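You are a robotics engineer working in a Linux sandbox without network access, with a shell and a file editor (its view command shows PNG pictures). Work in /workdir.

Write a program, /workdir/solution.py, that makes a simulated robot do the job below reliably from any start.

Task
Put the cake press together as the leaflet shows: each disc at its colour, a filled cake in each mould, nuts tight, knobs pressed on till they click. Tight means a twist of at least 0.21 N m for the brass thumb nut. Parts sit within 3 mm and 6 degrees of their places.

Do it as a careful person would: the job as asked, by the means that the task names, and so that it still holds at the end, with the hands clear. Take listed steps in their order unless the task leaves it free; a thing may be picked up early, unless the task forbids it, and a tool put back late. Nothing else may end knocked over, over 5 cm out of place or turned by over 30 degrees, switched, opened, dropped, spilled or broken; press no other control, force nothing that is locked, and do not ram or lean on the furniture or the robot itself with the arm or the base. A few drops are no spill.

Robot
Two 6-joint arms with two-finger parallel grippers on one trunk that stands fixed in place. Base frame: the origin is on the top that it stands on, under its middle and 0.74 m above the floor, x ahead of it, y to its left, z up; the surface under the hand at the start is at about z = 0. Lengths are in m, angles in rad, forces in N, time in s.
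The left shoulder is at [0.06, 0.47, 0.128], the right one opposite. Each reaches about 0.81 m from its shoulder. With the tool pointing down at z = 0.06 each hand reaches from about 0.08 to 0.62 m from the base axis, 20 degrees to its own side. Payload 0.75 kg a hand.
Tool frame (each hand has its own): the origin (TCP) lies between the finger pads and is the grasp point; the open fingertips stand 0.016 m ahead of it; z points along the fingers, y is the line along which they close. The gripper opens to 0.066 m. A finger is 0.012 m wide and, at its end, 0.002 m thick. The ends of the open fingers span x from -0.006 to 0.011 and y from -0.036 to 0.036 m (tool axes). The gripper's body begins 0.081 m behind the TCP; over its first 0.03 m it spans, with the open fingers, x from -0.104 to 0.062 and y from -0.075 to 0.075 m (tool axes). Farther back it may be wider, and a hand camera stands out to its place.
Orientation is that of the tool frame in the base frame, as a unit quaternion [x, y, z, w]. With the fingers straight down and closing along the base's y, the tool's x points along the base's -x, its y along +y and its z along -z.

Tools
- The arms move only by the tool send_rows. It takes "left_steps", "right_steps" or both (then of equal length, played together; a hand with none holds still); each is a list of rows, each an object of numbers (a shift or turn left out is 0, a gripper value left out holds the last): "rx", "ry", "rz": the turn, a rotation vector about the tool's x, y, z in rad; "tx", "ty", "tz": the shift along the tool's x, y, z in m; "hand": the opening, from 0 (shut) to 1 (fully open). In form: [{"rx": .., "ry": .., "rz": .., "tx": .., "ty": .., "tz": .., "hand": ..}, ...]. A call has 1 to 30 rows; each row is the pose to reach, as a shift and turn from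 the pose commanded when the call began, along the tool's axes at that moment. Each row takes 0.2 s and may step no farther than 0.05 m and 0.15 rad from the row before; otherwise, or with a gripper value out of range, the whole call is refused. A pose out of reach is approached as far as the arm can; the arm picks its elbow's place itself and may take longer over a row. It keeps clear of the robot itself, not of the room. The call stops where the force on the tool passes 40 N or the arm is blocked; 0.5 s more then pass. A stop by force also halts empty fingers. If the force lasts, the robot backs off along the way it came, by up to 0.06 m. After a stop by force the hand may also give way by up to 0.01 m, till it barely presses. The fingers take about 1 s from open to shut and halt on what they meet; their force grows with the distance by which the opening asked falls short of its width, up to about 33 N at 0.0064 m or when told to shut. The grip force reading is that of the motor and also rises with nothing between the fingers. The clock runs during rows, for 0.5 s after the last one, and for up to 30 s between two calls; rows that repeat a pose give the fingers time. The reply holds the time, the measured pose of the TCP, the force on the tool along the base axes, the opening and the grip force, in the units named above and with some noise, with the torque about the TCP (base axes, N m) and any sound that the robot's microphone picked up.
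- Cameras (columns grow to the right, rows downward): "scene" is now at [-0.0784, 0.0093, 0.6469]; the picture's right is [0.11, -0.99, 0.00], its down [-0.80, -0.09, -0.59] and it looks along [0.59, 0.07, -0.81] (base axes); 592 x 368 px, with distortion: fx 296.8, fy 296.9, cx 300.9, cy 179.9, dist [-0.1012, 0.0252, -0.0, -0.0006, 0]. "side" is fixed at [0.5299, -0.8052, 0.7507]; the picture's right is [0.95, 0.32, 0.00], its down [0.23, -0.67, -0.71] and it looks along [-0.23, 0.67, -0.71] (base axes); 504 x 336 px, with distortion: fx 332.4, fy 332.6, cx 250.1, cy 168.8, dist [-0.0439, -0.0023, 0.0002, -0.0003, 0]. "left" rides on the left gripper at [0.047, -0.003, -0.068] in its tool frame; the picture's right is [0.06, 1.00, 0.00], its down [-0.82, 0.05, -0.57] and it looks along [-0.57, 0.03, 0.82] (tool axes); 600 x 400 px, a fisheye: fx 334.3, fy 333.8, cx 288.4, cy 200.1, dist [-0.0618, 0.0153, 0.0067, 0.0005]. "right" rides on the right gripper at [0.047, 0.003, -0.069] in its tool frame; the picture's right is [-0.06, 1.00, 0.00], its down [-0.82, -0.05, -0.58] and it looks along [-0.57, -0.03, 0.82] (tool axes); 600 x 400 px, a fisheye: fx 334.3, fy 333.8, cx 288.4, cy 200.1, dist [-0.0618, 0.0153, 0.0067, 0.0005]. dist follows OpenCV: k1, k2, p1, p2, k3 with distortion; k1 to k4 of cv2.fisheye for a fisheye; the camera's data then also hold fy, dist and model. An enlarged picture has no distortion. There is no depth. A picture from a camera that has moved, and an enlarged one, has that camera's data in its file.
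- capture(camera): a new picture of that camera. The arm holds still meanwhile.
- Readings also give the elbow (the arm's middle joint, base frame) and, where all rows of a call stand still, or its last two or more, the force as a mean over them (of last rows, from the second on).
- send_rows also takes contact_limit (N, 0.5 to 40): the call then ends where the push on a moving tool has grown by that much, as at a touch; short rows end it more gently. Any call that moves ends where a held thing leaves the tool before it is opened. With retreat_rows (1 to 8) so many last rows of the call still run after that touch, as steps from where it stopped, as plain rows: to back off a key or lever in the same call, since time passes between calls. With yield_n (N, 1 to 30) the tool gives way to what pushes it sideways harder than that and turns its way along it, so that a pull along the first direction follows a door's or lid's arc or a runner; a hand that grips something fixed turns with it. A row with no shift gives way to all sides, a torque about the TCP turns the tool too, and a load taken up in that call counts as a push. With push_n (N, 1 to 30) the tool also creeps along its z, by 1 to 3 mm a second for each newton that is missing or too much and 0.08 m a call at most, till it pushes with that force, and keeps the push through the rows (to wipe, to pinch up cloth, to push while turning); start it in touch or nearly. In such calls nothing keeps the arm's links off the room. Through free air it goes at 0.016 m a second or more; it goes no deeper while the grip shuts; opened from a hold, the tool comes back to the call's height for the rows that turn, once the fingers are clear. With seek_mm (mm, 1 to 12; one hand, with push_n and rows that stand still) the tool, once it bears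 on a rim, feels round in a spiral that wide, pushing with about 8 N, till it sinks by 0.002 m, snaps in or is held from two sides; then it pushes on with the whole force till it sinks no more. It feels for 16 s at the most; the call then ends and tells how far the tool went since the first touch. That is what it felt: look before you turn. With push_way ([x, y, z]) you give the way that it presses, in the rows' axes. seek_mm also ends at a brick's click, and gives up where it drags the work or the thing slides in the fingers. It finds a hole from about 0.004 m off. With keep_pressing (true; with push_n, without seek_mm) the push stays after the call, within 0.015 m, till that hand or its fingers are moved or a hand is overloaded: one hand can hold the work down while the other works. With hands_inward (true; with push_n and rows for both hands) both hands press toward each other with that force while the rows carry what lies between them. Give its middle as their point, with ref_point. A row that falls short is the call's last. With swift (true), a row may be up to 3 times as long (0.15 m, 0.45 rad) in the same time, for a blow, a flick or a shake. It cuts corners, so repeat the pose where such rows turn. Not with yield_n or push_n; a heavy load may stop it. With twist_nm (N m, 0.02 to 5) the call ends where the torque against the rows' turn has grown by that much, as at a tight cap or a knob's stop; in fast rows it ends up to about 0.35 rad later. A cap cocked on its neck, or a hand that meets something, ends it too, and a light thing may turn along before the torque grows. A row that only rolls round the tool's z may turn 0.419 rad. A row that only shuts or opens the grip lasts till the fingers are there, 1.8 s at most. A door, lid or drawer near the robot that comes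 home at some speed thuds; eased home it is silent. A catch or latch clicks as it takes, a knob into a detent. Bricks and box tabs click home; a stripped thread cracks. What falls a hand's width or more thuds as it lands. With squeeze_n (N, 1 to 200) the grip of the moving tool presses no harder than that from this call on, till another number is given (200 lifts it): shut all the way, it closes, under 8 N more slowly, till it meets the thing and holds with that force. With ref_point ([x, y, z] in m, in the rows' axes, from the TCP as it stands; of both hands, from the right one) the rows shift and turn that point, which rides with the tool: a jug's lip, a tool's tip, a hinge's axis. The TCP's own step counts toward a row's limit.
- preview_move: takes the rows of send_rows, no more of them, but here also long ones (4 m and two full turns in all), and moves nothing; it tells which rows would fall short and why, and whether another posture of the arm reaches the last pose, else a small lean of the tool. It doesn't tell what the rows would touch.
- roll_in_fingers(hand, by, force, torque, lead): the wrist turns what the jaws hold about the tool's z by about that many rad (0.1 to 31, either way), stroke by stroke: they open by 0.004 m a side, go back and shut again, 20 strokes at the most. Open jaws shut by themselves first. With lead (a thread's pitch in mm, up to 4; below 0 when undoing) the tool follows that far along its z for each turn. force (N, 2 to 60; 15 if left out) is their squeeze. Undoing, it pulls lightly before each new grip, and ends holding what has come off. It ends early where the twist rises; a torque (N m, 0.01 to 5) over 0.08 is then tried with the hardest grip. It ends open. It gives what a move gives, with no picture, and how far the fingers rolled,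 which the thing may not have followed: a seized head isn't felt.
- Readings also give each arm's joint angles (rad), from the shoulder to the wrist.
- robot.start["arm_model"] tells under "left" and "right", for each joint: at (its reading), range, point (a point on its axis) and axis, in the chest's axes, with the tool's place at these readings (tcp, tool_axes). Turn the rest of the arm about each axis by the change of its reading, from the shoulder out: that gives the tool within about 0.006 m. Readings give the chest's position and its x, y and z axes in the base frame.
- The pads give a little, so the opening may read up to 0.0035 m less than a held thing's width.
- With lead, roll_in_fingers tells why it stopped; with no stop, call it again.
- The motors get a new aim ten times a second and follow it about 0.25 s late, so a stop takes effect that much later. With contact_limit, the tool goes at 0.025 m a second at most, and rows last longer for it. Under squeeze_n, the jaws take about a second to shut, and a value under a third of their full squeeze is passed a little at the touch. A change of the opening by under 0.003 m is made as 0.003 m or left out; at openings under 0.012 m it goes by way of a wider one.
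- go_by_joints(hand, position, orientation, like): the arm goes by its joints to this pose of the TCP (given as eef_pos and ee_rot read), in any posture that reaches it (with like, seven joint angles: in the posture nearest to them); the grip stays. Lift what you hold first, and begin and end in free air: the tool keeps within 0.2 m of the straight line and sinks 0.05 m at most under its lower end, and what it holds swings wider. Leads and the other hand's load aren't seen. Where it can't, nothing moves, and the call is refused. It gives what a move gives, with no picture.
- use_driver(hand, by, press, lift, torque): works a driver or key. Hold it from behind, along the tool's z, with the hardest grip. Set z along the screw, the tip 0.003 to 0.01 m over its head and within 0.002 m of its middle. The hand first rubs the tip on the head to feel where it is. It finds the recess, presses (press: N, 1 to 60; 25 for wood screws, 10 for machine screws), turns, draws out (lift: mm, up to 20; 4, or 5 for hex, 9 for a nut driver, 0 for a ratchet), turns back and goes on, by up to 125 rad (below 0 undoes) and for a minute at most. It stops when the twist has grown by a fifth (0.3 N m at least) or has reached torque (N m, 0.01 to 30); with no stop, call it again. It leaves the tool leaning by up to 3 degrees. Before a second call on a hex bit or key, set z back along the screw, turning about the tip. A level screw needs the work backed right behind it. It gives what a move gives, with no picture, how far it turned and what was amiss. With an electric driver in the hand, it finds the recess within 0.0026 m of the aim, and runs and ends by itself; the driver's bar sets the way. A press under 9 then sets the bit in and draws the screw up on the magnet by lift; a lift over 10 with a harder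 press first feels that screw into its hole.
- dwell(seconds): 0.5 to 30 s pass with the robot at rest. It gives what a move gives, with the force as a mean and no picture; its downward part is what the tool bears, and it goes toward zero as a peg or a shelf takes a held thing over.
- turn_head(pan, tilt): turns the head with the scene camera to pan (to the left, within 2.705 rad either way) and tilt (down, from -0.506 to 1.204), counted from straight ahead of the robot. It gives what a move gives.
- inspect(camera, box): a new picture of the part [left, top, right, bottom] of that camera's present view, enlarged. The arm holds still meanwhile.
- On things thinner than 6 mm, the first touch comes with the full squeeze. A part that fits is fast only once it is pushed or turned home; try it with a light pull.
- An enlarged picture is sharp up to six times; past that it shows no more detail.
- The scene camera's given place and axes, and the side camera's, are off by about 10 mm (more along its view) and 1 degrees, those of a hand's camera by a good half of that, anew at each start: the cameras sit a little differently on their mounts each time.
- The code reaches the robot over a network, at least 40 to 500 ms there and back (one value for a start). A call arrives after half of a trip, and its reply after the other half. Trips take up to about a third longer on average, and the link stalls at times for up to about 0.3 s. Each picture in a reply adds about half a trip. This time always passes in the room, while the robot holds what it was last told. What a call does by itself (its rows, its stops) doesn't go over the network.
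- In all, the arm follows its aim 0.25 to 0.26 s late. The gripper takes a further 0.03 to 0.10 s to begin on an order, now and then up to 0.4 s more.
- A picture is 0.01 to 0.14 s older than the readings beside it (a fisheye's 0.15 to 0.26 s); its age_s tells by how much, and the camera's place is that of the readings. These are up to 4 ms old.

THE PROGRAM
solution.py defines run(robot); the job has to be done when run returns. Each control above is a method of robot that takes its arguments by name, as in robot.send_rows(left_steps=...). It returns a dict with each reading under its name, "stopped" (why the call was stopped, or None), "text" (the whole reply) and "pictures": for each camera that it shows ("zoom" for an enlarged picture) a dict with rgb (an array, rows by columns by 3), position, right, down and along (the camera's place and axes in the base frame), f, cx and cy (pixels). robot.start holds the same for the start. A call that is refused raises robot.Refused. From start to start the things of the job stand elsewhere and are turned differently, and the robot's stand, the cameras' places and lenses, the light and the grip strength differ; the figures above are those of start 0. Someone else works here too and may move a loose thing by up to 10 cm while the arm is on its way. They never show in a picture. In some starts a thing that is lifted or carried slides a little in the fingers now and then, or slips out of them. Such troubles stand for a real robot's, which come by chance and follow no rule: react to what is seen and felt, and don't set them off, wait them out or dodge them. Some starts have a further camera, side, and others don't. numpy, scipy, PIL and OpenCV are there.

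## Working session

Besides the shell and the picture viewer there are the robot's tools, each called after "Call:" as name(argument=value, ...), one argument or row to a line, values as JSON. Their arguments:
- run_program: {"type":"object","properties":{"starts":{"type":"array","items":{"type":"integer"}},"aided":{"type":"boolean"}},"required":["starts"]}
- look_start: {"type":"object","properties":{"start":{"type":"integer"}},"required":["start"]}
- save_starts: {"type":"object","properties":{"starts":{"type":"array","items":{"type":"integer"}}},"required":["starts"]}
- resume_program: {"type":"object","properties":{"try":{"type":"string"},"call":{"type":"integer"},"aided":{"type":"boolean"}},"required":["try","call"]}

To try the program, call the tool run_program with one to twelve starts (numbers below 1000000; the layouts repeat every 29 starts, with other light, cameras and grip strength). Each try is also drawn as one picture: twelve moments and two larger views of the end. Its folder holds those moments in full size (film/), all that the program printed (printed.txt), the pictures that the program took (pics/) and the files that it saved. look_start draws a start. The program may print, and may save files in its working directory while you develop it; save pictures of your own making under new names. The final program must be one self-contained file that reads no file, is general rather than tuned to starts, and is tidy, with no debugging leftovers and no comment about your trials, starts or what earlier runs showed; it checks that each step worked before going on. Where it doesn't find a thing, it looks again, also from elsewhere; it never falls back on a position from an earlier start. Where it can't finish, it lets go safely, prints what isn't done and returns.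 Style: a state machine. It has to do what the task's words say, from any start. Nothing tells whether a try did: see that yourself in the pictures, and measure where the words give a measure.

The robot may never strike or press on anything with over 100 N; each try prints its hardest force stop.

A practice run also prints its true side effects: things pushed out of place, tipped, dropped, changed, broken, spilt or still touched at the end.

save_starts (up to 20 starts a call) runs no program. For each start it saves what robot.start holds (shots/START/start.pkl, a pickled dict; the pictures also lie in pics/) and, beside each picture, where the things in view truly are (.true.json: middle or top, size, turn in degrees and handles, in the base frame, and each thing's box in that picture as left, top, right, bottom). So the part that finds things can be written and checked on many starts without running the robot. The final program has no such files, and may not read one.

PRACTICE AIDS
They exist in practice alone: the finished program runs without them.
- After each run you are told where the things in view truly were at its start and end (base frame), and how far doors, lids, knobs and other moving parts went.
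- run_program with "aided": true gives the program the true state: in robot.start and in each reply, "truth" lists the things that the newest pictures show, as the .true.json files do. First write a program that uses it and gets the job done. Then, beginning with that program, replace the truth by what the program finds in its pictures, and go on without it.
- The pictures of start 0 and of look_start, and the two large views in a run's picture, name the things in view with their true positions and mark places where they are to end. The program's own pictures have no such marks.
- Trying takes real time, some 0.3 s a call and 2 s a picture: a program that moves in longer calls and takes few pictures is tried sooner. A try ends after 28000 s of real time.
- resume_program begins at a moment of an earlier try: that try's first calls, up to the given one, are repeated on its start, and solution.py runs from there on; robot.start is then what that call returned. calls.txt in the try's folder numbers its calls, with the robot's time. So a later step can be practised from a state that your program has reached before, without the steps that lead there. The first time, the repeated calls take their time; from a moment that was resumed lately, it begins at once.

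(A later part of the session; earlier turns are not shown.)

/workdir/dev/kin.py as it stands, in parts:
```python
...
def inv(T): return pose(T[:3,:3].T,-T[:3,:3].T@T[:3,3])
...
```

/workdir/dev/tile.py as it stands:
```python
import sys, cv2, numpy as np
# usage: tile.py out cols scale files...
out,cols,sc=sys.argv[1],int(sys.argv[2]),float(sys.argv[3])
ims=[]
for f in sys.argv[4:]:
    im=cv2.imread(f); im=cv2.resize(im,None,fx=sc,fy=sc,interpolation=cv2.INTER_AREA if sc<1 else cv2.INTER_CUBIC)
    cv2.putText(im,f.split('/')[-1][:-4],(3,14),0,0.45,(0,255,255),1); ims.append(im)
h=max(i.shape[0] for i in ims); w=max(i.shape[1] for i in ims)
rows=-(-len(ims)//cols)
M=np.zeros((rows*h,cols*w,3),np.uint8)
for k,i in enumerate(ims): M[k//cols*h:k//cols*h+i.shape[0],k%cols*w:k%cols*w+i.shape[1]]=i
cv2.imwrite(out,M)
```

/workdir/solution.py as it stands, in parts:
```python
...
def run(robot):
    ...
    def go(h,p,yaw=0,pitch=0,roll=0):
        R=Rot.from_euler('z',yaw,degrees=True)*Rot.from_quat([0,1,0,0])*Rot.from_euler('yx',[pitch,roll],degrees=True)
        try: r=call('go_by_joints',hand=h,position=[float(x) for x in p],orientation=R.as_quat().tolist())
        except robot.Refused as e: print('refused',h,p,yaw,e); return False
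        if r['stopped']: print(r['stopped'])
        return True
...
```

```bash
cd /workdir
mkdir -p src; cat > src/10_geometry.py <<'E'
# ---------------------------------------------------------------------------
# Rigid motions
# ---------------------------------------------------------------------------

MM = 0.001
DEG = np.pi / 180
UP = np.array([0.0, 0.0, 1.0])


def rotation(vector):
    """The rotation matrix of a rotation vector."""
    return cv2.Rodrigues(np.asarray(vector, float))[0]


def rotation_vector(matrix):
    return Rotation.from_matrix(matrix).as_rotvec()


def pose(matrix=None, place=None):
    result = np.eye(4)
    if matrix is not None:
        result[:3, :3] = matrix
    if place is not None:
        result[:3, 3] = place
    return result


def upright(x, y, z=0.0, yaw=0.0):
    return pose(rotation([0, 0, yaw]), [x, y, z])


def inverse(frame):
    return pose(frame[:3, :3].T, -frame[:3, :3].T @ frame[:3, 3])


def apply(frame, points):
    return np.asarray(points, float) @ frame[:3, :3].T + frame[:3, 3]


def shifted(frame, shift):
    return pose(frame[:3, :3], frame[:3, 3] + shift)


def nudged(frame, twist):
    """The frame shifted by twist[:3] and turned about its own origin by twist[3:]."""
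    return pose(rotation(twist[3:]) @ frame[:3, :3], frame[:3, 3] + twist[:3])


def difference(frame, reference):
    """The twist that nudges the reference into the frame."""
    turn = rotation_vector(frame[:3, :3] @ reference[:3, :3].T)
    return np.r_[frame[:3, 3] - reference[:3, 3], turn]


def length(vectors):
    return np.linalg.norm(vectors, axis=-1)


def unit(vectors):
    vectors = np.asarray(vectors, float)
    return vectors / np.maximum(length(vectors)[..., None], 1e-12)


def wrapped(angle):
    return (angle + np.pi) % (2 * np.pi) - np.pi


def yaw_of(frame):
    return float(np.arctan2(frame[1, 0], frame[0, 0]))


def lean_of(frame):
    """The angle between the frame's z axis and the vertical."""
    return float(np.arccos(np.clip(frame[2, 2], -1, 1)))


E
cat > src/00_head.py <<'E'
"""Assembles the cake press with two arms."""

import itertools
from dataclasses import dataclass, field

import cv2
import numpy as np
from scipy.optimize import least_squares
from scipy.spatial.transform import Rotation

E
cat > src/20_shapes.py <<'E'
# ---------------------------------------------------------------------------
# Shapes of the parts
# ---------------------------------------------------------------------------

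class Shape:
    """A part as the edges that a camera sees of it and the solids that it fills.

    Sizes are given in millimetres, in a frame whose origin is the middle of the underside.
    """

    def __init__(self, spacing=2.0):
        self.spacing = spacing
        self.points = np.zeros((0, 3))
        self.tangents = np.zeros((0, 3))
        self.walls = []
        self.cylinders = []
        self.boxes = []

    def _add(self, points, tangents):
        self.points = np.vstack([self.points, points * MM])
        self.tangents = np.vstack([self.tangents, tangents])
        return self

    def circle(self, radius, z, at=(0, 0)):
        count = max(12, int(2 * np.pi * radius / self.spacing))
        angle = np.arange(count) * 2 * np.pi / count
        cos, sin = np.cos(angle), np.sin(angle)
        points = np.c_[at[0] + radius * cos, at[1] + radius * sin, np.full(count, z)]
        return self._add(points, np.c_[-sin, cos, np.zeros(count)])

    def line(self, start, end, spacing=None):
        start, end = np.array(start, float), np.array(end, float)
        count = max(2, int(length(end - start) / (spacing or self.spacing)) - 1)
        share = (np.arange(count)[:, None] + 1) / (count + 1)
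        return self._add(start + share * (end - start), np.tile(unit(end - start), (count, 1)))

    def rectangle(self, xs, ys, z, spacing=None):
        corners = [(xs[0], ys[0], z), (xs[1], ys[0], z), (xs[1], ys[1], z), (xs[0], ys[1], z)]
        for index in range(4):
            self.line(corners[index - 1], corners[index], spacing)
        return self

    def cylinder(self, radius, low, high, at=(0, 0), bore=0.0, outlined=True):
        self.cylinders.append(np.array([at[0], at[1], radius, low, high, bore]) * MM)
        if outlined:
            self.walls.append(np.array([at[0], at[1], radius, low, high]) * MM)
        return self

    def box(self, xs, ys, zs):
        self.boxes.append(np.array([xs, ys, zs], float).T * MM)
        return self

    def outline(self, eye):
        """Points on the edges and silhouettes seen from the eye, and the tangents there."""
        points, tangents = [self.points], [self.tangents]
        for x, y, radius, low, high in self.walls:
            distance = np.hypot(eye[0] - x, eye[1] - y)
            if distance < 1.2 * radius:
                continue
            count = max(1, int((high - low) / (self.spacing * MM)) - 1)
            heights = low + (np.arange(count) + 1) / (count + 1) * (high - low)
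            for side in (-1, 1):
                angle = np.arctan2(eye[1] - y, eye[0] - x) + side * np.arccos(radius / distance)
                foot = [x + radius * np.cos(angle), y + radius * np.sin(angle), 0]
                points.append(foot + heights[:, None] * UP)
                tangents.append(np.tile(side * UP, (count, 1)))
        points, tangents = np.vstack(points), np.vstack(tangents)
        seen = ~self.hides(eye, points, -0.15 * MM)
        return points[seen], tangents[seen]

    def hides(self, eye, points, margin):
        """Which points the solids, grown by the margin, hide from the eye."""
        way = points - eye
        way[np.abs(way) < 1e-9] = 1e-9
        hidden = np.zeros(len(points), bool)
        skin = 0.15 * MM
        for x, y, radius, low, high, bore in self.cylinders:
            ends = (np.array([[low + skin], [high - skin]]) - eye[2]) / way[:, 2]
            enter, leave = circle_crossings(eye[:2] - (x, y), way[:, :2], radius + margin)
            enter = np.maximum(np.maximum(enter, ends.min(0)), 0)
            leave = np.minimum(np.minimum(leave, ends.max(0)), 1)
            inside = enter < leave
            if bore:
                first, last = circle_crossings(eye[:2] - (x, y), way[:, :2], bore - margin)
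                inside &= (enter < first) | (leave > last)
            hidden |= inside
        for box in self.boxes:
            grown = box + np.array([[-1], [1]]) * [margin, margin, -skin]
            ends = (grown[:, None] - eye) / way
            hidden |= np.maximum(ends.min(0).max(1), 0) < np.minimum(ends.max(0).min(1), 1)
        return hidden

    def distance(self, points):
        """How far each point is from the solids, counting bores as filled."""
        nearest = np.full(points.shape[:-1], np.inf)
        for x, y, radius, low, high, _ in self.cylinders:
            across = np.hypot(points[..., 0] - x, points[..., 1] - y) - radius
            along = np.maximum(low - points[..., 2], points[..., 2] - high)
            outside = np.hypot(np.maximum(across, 0), np.maximum(along, 0))
            nearest = np.minimum(nearest, outside + np.minimum(np.maximum(across, along), 0))
        for box in self.boxes:
            excess = np.maximum(box[0] - points, points - box[1])
            outside = length(np.maximum(excess, 0))
            nearest = np.minimum(nearest, outside + np.minimum(excess.max(-1), 0))
        return nearest


def circle_crossings(start, ways, radius):
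    """Where lines from one start enter and leave a circle about the origin."""
    square = (ways ** 2).sum(1)
    middle = -(ways @ start) / square
    half = np.sqrt(np.maximum(middle ** 2 - (start @ start - radius ** 2) / square, 0))
    return middle - half, middle + half


E
cat > src/30_vision.py <<'E'
# ---------------------------------------------------------------------------
# Pictures, and fitting shapes to the edges in them
# ---------------------------------------------------------------------------

class View:
    """A picture with its lens; given is the camera's pose as the robot reports it."""

    def __init__(self, picture):
        self.rgb = cv2.GaussianBlur(np.asarray(picture["rgb"], np.float32), (0, 0), 0.7)
        self.size = np.array(self.rgb.shape[1::-1])
        self.focal = np.array([picture["f"], picture.get("fy", picture["f"])])
        self.centre = np.array([picture["cx"], picture["cy"]])
        self.model = picture.get("model")
        self.dist = np.array(picture.get("dist", np.zeros(5)), float)
        axes = np.array([picture["right"], picture["down"], picture["along"]]).T
        self.given = pose(Rotation.from_matrix(axes).as_matrix(), picture["position"])
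        self.blocked = np.zeros(self.rgb.shape[:2], bool)
        self._directions = {}

    def pixels(self, points):
        """Where points of the camera's frame lie in the picture."""
        x, y, z = np.moveaxis(points, -1, 0)
        k = self.dist
        if self.model == "fisheye":
            radius = np.maximum(np.hypot(x, y), 1e-12)
            angle = np.minimum(np.arctan2(radius, z), 1.5)
            scale = angle * np.polyval([k[3], k[2], k[1], k[0], 1], angle ** 2) / radius
            x, y = x * scale, y * scale
        else:
            x, y = x / np.maximum(z, 1e-3), y / np.maximum(z, 1e-3)
            if self.model:
                square = np.minimum(x * x + y * y, 4.0)
                scale = np.polyval([k[4], k[1], k[0], 1], square)
                x, y = (x * scale + 2 * k[2] * x * y + k[3] * (square + 2 * x * x),
                        y * scale + 2 * k[3] * x * y + k[2] * (square + 2 * y * y))
        return np.stack([x, y], -1) * self.focal + self.centre

    def rays(self, pixels):
        """The directions, in the camera's frame, in which pixels look."""
        flat = (np.asarray(pixels, float).reshape(-1, 2) - self.centre) / self.focal
        if self.model == "fisheye":
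            radius = angle = length(flat)
            for _ in range(8):
                angle = radius / np.polyval([*self.dist[::-1], 1], angle ** 2)
            return np.c_[unit(flat) * np.sin(angle)[:, None], np.cos(angle)]
        if self.model:
            flat = cv2.undistortPointsIter(flat[:, None], np.eye(3), self.dist, None, None,
                                           (cv2.TERM_CRITERIA_COUNT, 30, 0))[:, 0]
        return unit(np.c_[flat, np.ones(len(flat))])

    def shows(self, pixels, border=3):
        """Which pixels are in the picture and not covered by the robot."""
        inside = ((pixels > border) & (pixels < self.size - 1 - border)).all(-1)
        spots = np.clip(np.round(pixels), 0, self.size - 1).astype(int)
        return inside & ~self.blocked[spots[..., 1], spots[..., 0]]

    def directions(self, blur):
        if blur not in self._directions:
            field = edge_directions(self.rgb)
            field[self.blocked] = 0
            self._directions[blur] = cv2.GaussianBlur(field, (0, 0), blur)
        return self._directions[blur]

    def edges_near(self, pixels, normals, reach):
        """For each pixel, the offset along its normal to the best edge, and that edge's weight."""
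        steps = np.arange(-np.ceil(reach) - 1, np.ceil(reach) + 1.1, 0.5)
        line = pixels[:, None] + steps[:, None] * normals[:, None]
        aside = (normals[:, ::-1] * (1, -1))[:, None]
        left, middle, right = (sample(self.rgb, line + side * aside) for side in (-1, 0, 1))
        profile = (left + middle + right) / 3
        across = length(profile[:, 2:] - profile[:, :-2])
        along = length(right - left)[:, 2:-2] / 2
        before, peak, after = across[:, :-2], across[:, 1:-1], across[:, 2:]
        steps = steps[2:-2]
        is_edge = (peak >= before) & (peak > after) & (peak > 2.5) & (along < 0.6 * peak)
        merit = is_edge * np.sqrt(peak) * np.exp(-(steps / reach) ** 2)
        best = np.arange(len(pixels)), merit.argmax(1)
        bend = np.minimum(before[best] - 2 * peak[best] + after[best], -1e-6)
        offset = steps[best[1]] + np.clip(0.25 * (before[best] - after[best]) / bend, -0.5, 0.5)
        return offset, is_edge[best] * peak[best] ** 2 / (peak[best] ** 2 + 36)


def sample(image, pixels):
    """The image's values at a two-dimensional array of pixels."""
    return cv2.remap(image, pixels.astype(np.float32), None, cv2.INTER_LINEAR)


def edge_directions(rgb, faint=4.0):
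    """Cosine and sine of twice the direction across the edge at each pixel; small where faint."""
    dx = cv2.Sobel(rgb, cv2.CV_32F, 1, 0, scale=1 / 8)
    dy = cv2.Sobel(rgb, cv2.CV_32F, 0, 1, scale=1 / 8)
    xx, yy, xy = (dx * dx).sum(-1), (dy * dy).sum(-1), (dx * dy).sum(-1)
    return np.dstack([xx - yy, 2 * xy]) / (xx + yy + faint ** 2)[..., None]


class Outline:
    """The edges of a shape in one view; placing maps the unknowns to its pose before the camera."""

    def __init__(self, view, points, tangents, placing):
        self.view, self.points, self.tangents, self.placing = view, points, tangents, placing

    def pixels(self, unknowns):
        return self.view.pixels(apply(self.placing(unknowns), self.points))

    def drawn(self, unknowns):
        """The outline's pixels and its normals there."""
        frame = self.placing(unknowns)
        pixels = self.view.pixels(apply(frame, self.points))
        ahead = self.view.pixels(apply(frame, self.points + 1e-5 * self.tangents))
        return pixels, unit(ahead - pixels)[:, ::-1] * (1, -1)

    def likeness(self, unknowns, trials, blur):
        """How well the outline runs along edges of the picture, for each trial of the unknowns."""
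        _, normals = self.drawn(unknowns)
        doubled = np.c_[normals[:, 0] ** 2 - normals[:, 1] ** 2, 2 * normals.prod(1)]
        frames = np.array([self.placing(trial) for trial in trials])
        points = self.points @ frames[:, :3, :3].transpose(0, 2, 1) + frames[:, None, :3, 3]
        return (sample(self.view.directions(blur), self.view.pixels(points)) * doubled).sum((1, 2))

    def matched(self, unknowns, within=1.2):
        """Which of the outline's points have an edge of the picture at them."""
        offset, weight = self.view.edges_near(*self.drawn(unknowns), 2 * within)
        return (np.abs(offset) < within) & (weight > 0.2)


def fit(outlines, start, spread, reaches, mean=None):
    """Draws the outlines onto the edges near them, searching less far in each round.

    spread holds the standard deviations of the unknowns about their mean.
    Returns the unknowns and their covariance.
    """
    unknowns = np.array(start, float)
    mean = np.zeros(len(unknowns)) if mean is None else mean
    prior = np.diag(np.asarray(spread, float) ** -2.0)
    information = prior
    outlines = [outline for outline in outlines if len(outline.points)]
    for reach in reaches if outlines else ():
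        slopes, offsets, weights = [], [], []
        for outline in outlines:
            pixels, normals = outline.drawn(unknowns)
            offset, weight = outline.view.edges_near(pixels, normals, reach)
            moved = [outline.pixels(unknowns + step) for step in 1e-6 * np.eye(len(unknowns))]
            slopes.append(((np.array(moved) - pixels) * normals).sum(-1).T / 1e-6)
            offsets.append(offset)
            weights.append(weight * outline.view.shows(pixels))
        slopes, offsets, weights = np.vstack(slopes), np.hstack(offsets), np.hstack(weights)
        step = np.zeros(len(unknowns))
        for scale in np.array([1.0, 0.6, 0.4, 0.3, 0.3]) * reach:
            trust = weights / (1 + ((offsets - slopes @ step) / scale) ** 2) ** 2
            weighted = slopes.T * trust / max(1.0, reach / 2) ** 2
            information = weighted @ slopes + prior
            step = np.linalg.solve(information, weighted @ offsets + prior @ (mean - unknowns))
        unknowns += step
    return unknowns, np.linalg.inv(information)


E
cat > dev/lib.py <<'E'
import glob,pickle,json,sys,os,time
for _f in sorted(glob.glob('/workdir/src/*.py')): exec(compile(open(_f).read(),_f,'exec'))
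np.set_printoptions(precision=2,suppress=True,linewidth=200)
def draw(view,outs,x,sc=2):
    im=cv2.resize(np.clip(view.rgb,0,255).astype(np.uint8)[...,::-1],None,fx=sc,fy=sc,interpolation=cv2.INTER_CUBIC)
    for o in outs:
        if o.view is not view or not len(o.points): continue
        for p,m in zip(o.pixels(x),o.matched(x)):
            cv2.circle(im,tuple(np.round(((p+.5)*sc-.5)*8).astype(int).tolist()),7,(0,255,0) if m else (0,0,255),-1,cv2.LINE_AA,3)
    return im
def tile(ims,cols,out='/workdir/view/a.png'):
    h=max(i.shape[0] for i in ims); w=max(i.shape[1] for i in ims); rows=-(-len(ims)//cols)
    M=np.zeros((rows*h,cols*w,3),np.uint8)
    for k,i in enumerate(ims): M[k//cols*h:k//cols*h+i.shape[0],k%cols*w:k%cols*w+i.shape[1]]=i
    cv2.imwrite(out,M)
E
python3 dev/tile.py view/a.png 4 0.75 $(ls runs/006_start60/pics/*.png | grep -v /000 | sed -n '1,5p;9p;11p;14p;28,32p;40p;56,57p')
```

```text
(no output)
```

View /workdir/view/a.png

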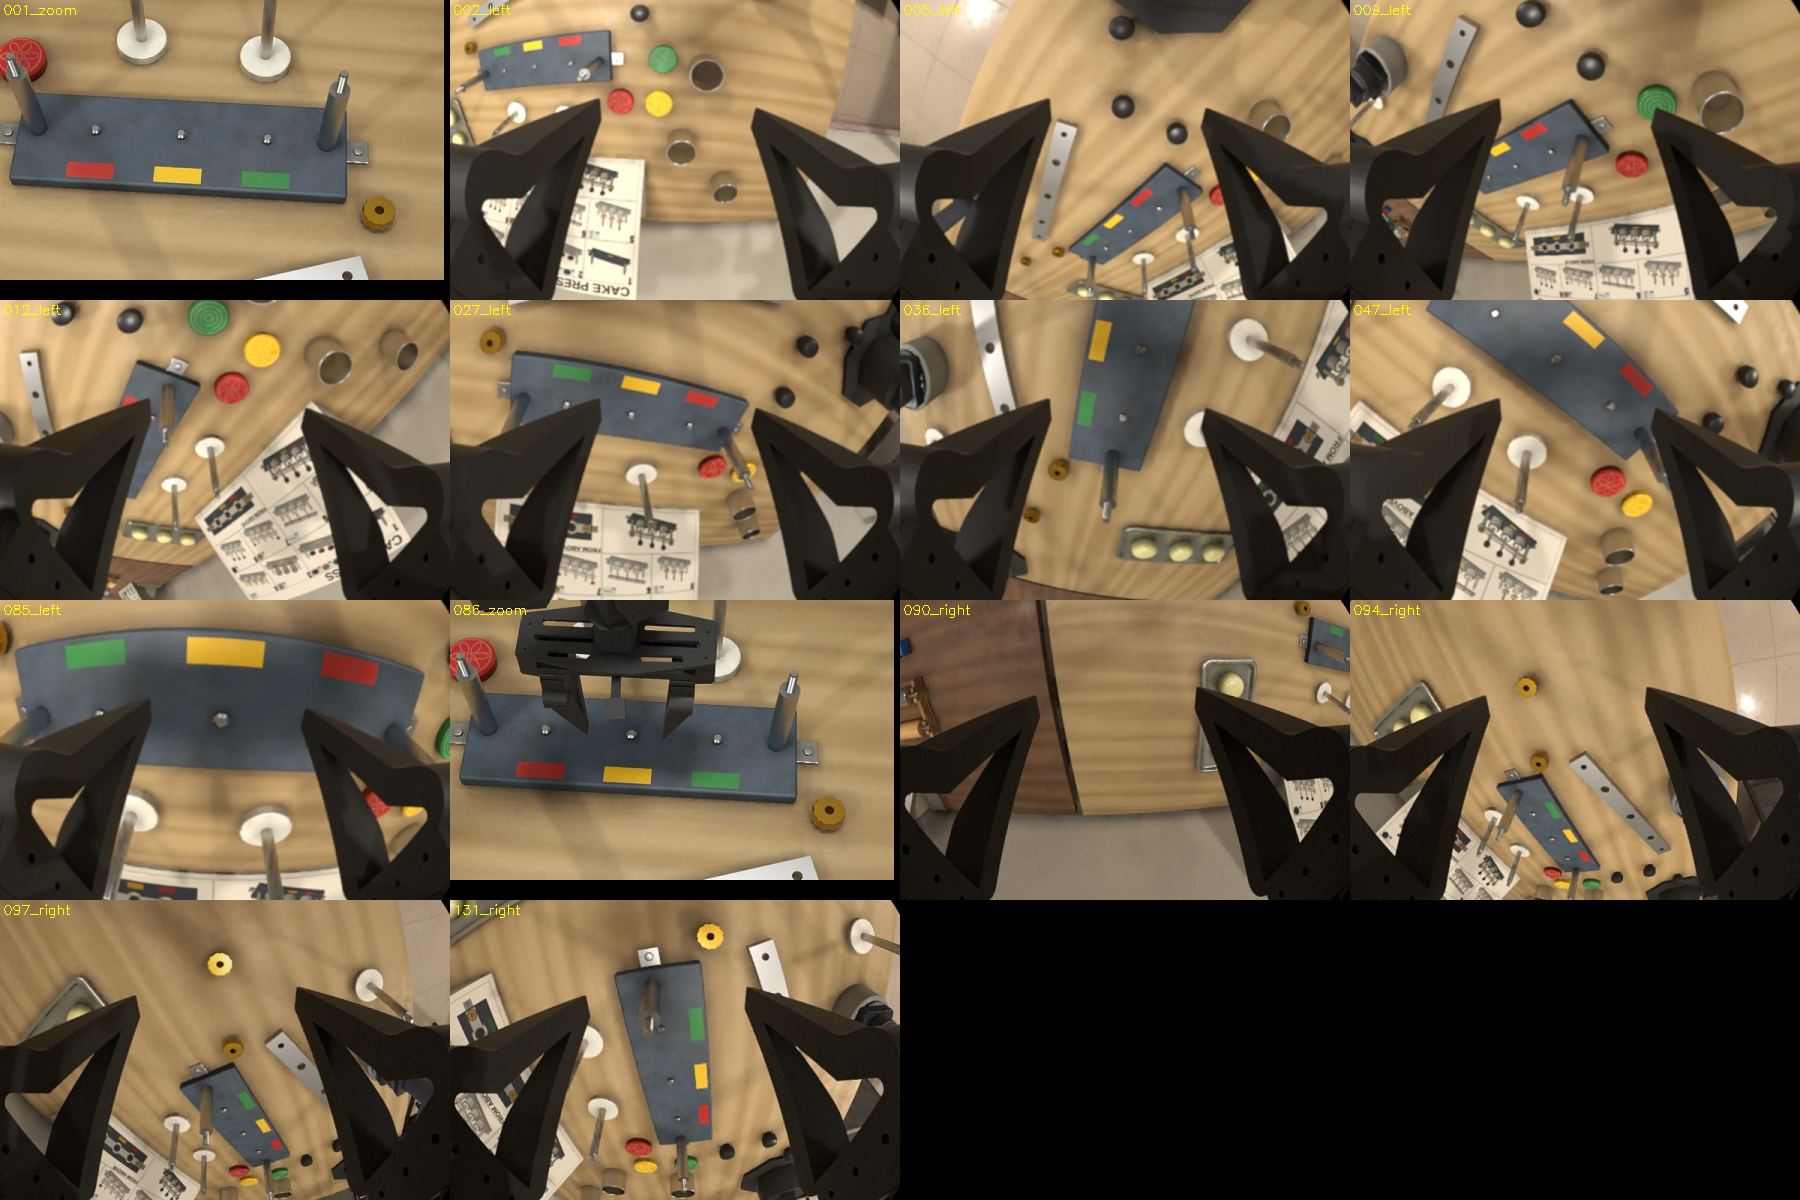

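```bash
cd /workdir; cat > dev/dims.py <<'E'
from lib import *
D=dict(top=16,x0=-56,x1=42,yh=158,rnd=2,m0=-52,m1=-36,mw=22,pitch=82,post=138,postr=10,sh=103,studr=4,stud=125,studtr=3,pegr=5,pegz=20,pegtr=3,pegt=22.5,
 dr=25.5,dc=12,dtr=24,dh=14,dbz=0.5, mr=29,mi=26.5,mh=50, pr=25.5,ph=12,pb=1,rr=6,rh=100,tr=4,th=110, bl=155,bw=16,bh=12,h1=7.5,h2=4.75,
 kr=16,kz0=10,kz1=22,ktr=14,ktz=24,knr=9, nr=15,nh=19,nz=9,nhr=4.3,nnr=9)
def shapes(d):
    g=type('o',(),d); S={}
    b=Shape()
    b.box((g.x0+.7,g.x1-.7),(-g.yh+.7,g.yh-.7),(0,g.top-.6)).rectangle((g.x0+.3*g.rnd,g.x1-.3*g.rnd),(-g.yh+.3*g.rnd,g.yh-.3*g.rnd),g.top-.3*g.rnd,4)
    b.rectangle((g.x0+.3*g.rnd,g.x1-.3*g.rnd),(-g.yh+.3*g.rnd,g.yh-.3*g.rnd),.3*g.rnd,4)
    for k in (-1,0,1):
        b.rectangle((g.m0,g.m1),(k*g.pitch-g.mw,k*g.pitch+g.mw),g.top).circle(g.pegtr,g.pegt,(0,k*g.pitch)).circle(g.pegr,g.pegz,(0,k*g.pitch))
        b.cylinder(g.pegr,g.top,g.pegz,(0,k*g.pitch)).cylinder(g.pegtr,g.top,g.pegt,(0,k*g.pitch),outlined=False)
    for k in (-1,1):
        at=(0,k*g.post); b.cylinder(g.postr,g.top,g.sh,at).cylinder(g.studr,g.sh,g.stud-1,at).circle(g.postr,g.sh,at).circle(g.postr,g.top,at).circle(g.studtr,g.stud,at)
    S['base']=b
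    S['disc']=Shape().cylinder(g.dr,g.dbz,g.dc).cylinder(g.dtr,g.dc,g.dh,outlined=False).circle(g.dr,g.dbz).circle(g.dr,g.dc).circle(g.dtr,g.dh)
    S['mould']=Shape().cylinder(g.mr,0,g.mh,bore=g.mi).circle(g.mr,0).circle(g.mr,g.mh).circle(g.mi,g.mh).circle(g.mi,0)
    S['plunger']=Shape().cylinder(g.pr,g.pb,g.ph).circle(g.pr,g.pb).circle(g.pr,g.ph).cylinder(g.rr,g.ph,g.rh).circle(g.rr,g.ph).circle(g.rr,g.rh).cylinder(g.tr,g.rh,g.th)
    b=Shape().box((-g.bw,g.bw),(-g.bl,g.bl),(0,g.bh)).rectangle((-g.bw,g.bw),(-g.bl,g.bl),0).rectangle((-g.bw,g.bw),(-g.bl,g.bl),g.bh)
    for k in (-1,0,1): b.circle(g.h1,g.bh,(0,k*g.pitch))
    for k in (-1,1): b.circle(g.h2,g.bh,(0,k*g.post))
    S['bar']=b
    S['knob']=Shape().cylinder(g.kr,g.kz0,g.kz1).circle(g.kr,g.kz0).circle(g.kr,g.kz1).circle(g.ktr,g.ktz).cylinder(g.ktr,g.kz1,g.ktz,outlined=False)
    S['nut']=Shape().cylinder(g.nr,g.nz,g.nh).circle(g.nr,g.nz).circle(g.nr,g.nh).circle(g.nhr,g.nh)
    return S
E
cat > dev/dims1.py <<'E'
from dims import *
c=np.load('dev/cam004.npy')
T=json.load(open('shots/2/pics/000_scene.true.json'))['things']
OB=[('base',.3005,.0653,0),('nut',.2319,-.1211,0)]
for t in T:
    k=t['name'].split()[-1]
    if k!='cake': OB.append((k,*t['centre'][:2],(t['yaw']+90)*DEG if k=='bar' else 0))
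def load(n):
    p=json.load(open(f'runs/004_start2/pics/{n:03d}_zoom.json')); p['rgb']=cv2.imread(f'runs/004_start2/pics/{n:03d}_zoom.png')[...,::-1]; return View(p)
S=shapes(D); ims=[]
for n,k,half in ((11,'disc',55),(12,'mould',75),(14,'plunger',110),(15,'knob',45),(16,'nut',45),(17,'base',110),(1,'disc',70),(2,'mould',100),(4,'plunger',135),(5,'knob',55),(6,'nut',55),(6,'bar',135)):
    v=load(n); cc=c[:6] if n<11 else c[6:]; cam=nudged(v.given,np.r_[cc[3:],cc[:3]])
    off={'base':(0,-.138,.06),'bar':(0,-.11,0),'plunger':(0,0,.045),'mould':(0,0,.025)}.get(k,(0,0,.01))
    o=min([o for o in OB if o[0]==k],key=lambda o:length(v.pixels(apply(inverse(cam)@upright(o[1],o[2],0,o[3]),off))-v.size/2))
    pl=lambda x:inverse(cam)@upright(o[1]+x[0],o[2]+x[1],0,o[3]+x[2])
    P,Tn=S[k].outline(inverse(pl([0,0,0]))[:3,3]); ol=Outline(v,P,Tn,pl)
    x,_=fit([ol],np.zeros(3),[.003,.003,.01],[5,3,2,2,1.5])
    sc=220/half; im=draw(v,[ol],x,sc); u=v.pixels(apply(pl(x),off))*sc
    ims.append(cv2.getRectSubPix(im,(440,440),tuple(u)))
tile(ims,4)
E
python3 dev/dims1.py
```

```text
(no output)
```

View /workdir/view/a.png

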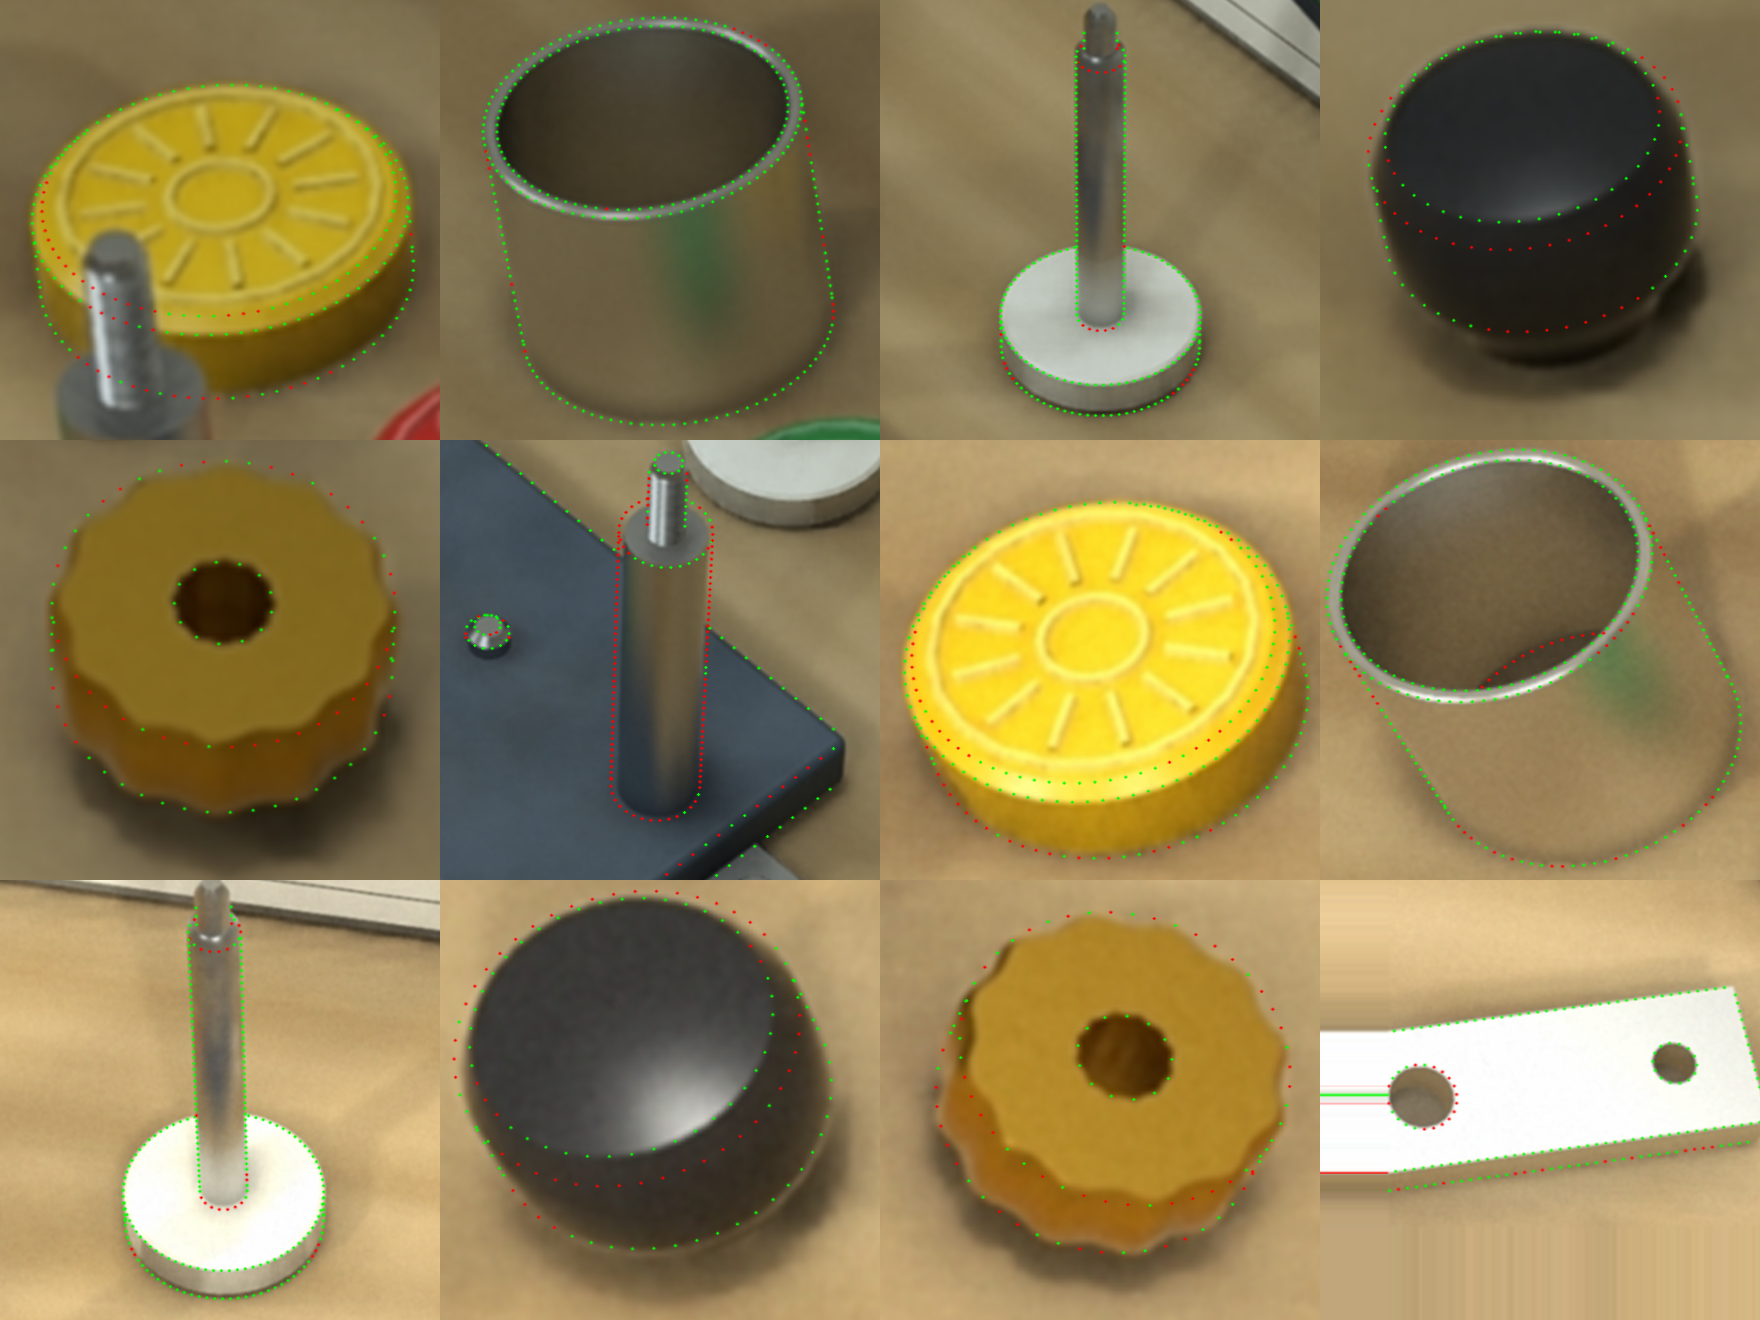

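```bash
cd /workdir; cat > dev/dims2.py <<'E'
from dims import *
D.update(postr=9,h1=7,kz1=18,kz0=11,ktr=13.5,nr=14.5,rh=101)
c=np.load('dev/cam004.npy')
T=json.load(open('shots/2/pics/000_scene.true.json'))['things']
OB=[['base',.3005,.0653,0],['nut',.2319,-.1211,0]]
for t in T:
    k=t['name'].split()[-1]
    if k!='cake': OB.append([k,*t['centre'][:2],(t['yaw']+90)*DEG if k=='bar' else 0])
def load(n):
    p=json.load(open(f'runs/004_start2/pics/{n:03d}_zoom.json')); p['rgb']=cv2.imread(f'runs/004_start2/pics/{n:03d}_zoom.png')[...,::-1]; return View(p)
V=[load(n) for n in range(1,21)]
names=[k for k in D if k not in('dh','mh','bh','knr','nnr')]
no=len(OB); x=np.r_[c[3:6],c[:3],c[9:],c[6:9],np.zeros(3*no+len(names))]
spread=np.r_[[.01]*3,[.02]*3,[.01]*3,[.02]*3,[.01,.01,.02,.01,.01,.01],[.0003,.0003,.01]*(no-2),[.001]*len(names)]
def dims(x): return {**D,**{k:D[k]+1000*x[12+3*no+i] for i,k in enumerate(names)}}
def place(x,i,j):
    o=OB[j]; y=x[12+3*j:]; return inverse(nudged(V[i].given,x[6*(i//10):6*(i//10)+6]))@upright(o[1]+y[0],o[2]+y[1],0,o[3]+y[2])
for reach in (5,4,3,3,2,2,2,1.5,1.5):
    S=shapes(dims(x)); SD=[shapes(dims(x+1e-8*np.eye(len(x))[12+3*no+i])) for i in range(len(names))]
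    A=[];b=[];w=[]
    for i,v in enumerate(V):
        for j,o in enumerate(OB):
            F=place(x,i,j); eye=inverse(F)[:3,3]; P,Tn=S[o[0]].outline(eye)
            m=v.shows(v.pixels(apply(F,P)))
            if m.sum()<15: continue
            for jj,oo in enumerate(OB):
                if jj!=j: G=inverse(place(x,i,jj)); m&=~S[oo[0]].hides(G[:3,3],apply(G@F,P),.001)
            ol=Outline(v,P[m],Tn[m],lambda y:place(y,i,j)); px,n=ol.drawn(x); off,wt=v.edges_near(px,n,reach)
            J=np.zeros((m.sum(),len(x)))
            for k in list(range(6*(i//10),6*(i//10)+6))+list(range(12+3*j,15+3*j)):
                J[:,k]=((ol.pixels(x+1e-6*np.eye(len(x))[k])-px)*n).sum(1)/1e-6
            for k,s in enumerate(SD):
                P2,_=s[o[0]].outline(eye)
                if len(P2)==len(P): J[:,12+3*no+k]=((v.pixels(apply(F,P2[m]))-px)*n).sum(1)/1e-8
            A.append(J);b.append(off);w.append(wt)
    A,b,w=np.vstack(A),np.hstack(b),np.hstack(w); st=np.zeros(len(x))
    for sc in np.array([1,.6,.4,.3])*reach:
        t=w/(1+((b-A@st)/sc)**2)**2; H=A.T*t@A+np.diag(spread**-2); st=np.linalg.solve(H,A.T*t@b-x/spread**2)
    x+=st; print(reach,np.median(np.abs(b[w>.2])),end='; ')
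sd=np.sqrt(np.diag(np.linalg.inv(H)))*1000
print(); print(x[:12]*1000); print(' '.join(f'{k}={dims(x)[k]:.2f}({sd[12+3*no+i]:.2f})' for i,k in enumerate(names)))
O=[[o[0],*(np.array(o[1:])+x[12+3*j:15+3*j])] for j,o in enumerate(OB)]
print((x[12:12+3*no].reshape(-1,3)*1000).T)
pickle.dump((dims(x),O),open('dev/dims.pkl','wb'))
E
time python3 dev/dims2.py
```

```text
5 0.8868710435926914; 4 0.24683481454849243; 3 0.2424662560224533; 3 0.18351365625858307; 2 0.2116038054227829; 2 0.17206496000289917; 2 0.20668745040893555; 1.5 0.17031420767307281; 1.5 0.20389655232429504; 
[-11.66  -5.51  -3.91  -5.48   6.48   1.03   0.76   4.03   1.57   1.18  -6.49  -8.63]
top=16.44(0.11) x0=-56.62(0.08) x1=42.79(0.12) yh=158.84(0.12) rnd=4.52(0.24) m0=-50.91(0.06) m1=-34.80(0.06) mw=22.06(0.05) pitch=82.01(0.06) post=138.03(0.08) postr=8.98(0.02) sh=102.12(0.12) studr=3.79(0.06) stud=125.07(0.14) studtr=2.96(0.07) pegr=4.78(0.06) pegz=19.96(0.14) pegtr=3.16(0.05) pegt=22.35(0.13) dr=25.61(0.02) dc=11.67(0.05) dtr=23.77(0.03) dbz=1.26(0.06) mr=28.88(0.04) mi=26.57(0.05) pr=25.58(0.03) ph=11.63(0.12) pb=0.50(0.14) rr=5.92(0.03) rh=100.89(0.29) tr=3.84(0.14) th=110.00(1.00) bl=155.08(0.12) bw=16.07(0.02) h1=7.05(0.05) h2=4.67(0.06) kr=15.90(0.06) kz0=10.80(0.28) kz1=19.73(0.38) ktr=13.99(0.04) ktz=24.99(0.19) nr=14.30(0.06) nh=18.18(0.18) nz=7.80(0.28) nhr=4.29(0.06)
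[[-0.41  0.04  0.09  0.25  0.   -0.49  0.36  0.11 -0.12  0.    0.17 -0.05 -0.07 -0.23  0.  ]
 [-0.3  -0.11 -0.53 -0.02  0.    0.18 -0.03 -0.01 -0.41  0.    0.46 -0.18  0.19  0.35  0.  ]
 [ 0.53  0.    0.   -0.    0.   -0.    0.    0.    0.    0.   -0.    5.89  0.   -0.    0.  ]]
real	0m11.555s
user	0m12.565s
sys	0m0.200s
```

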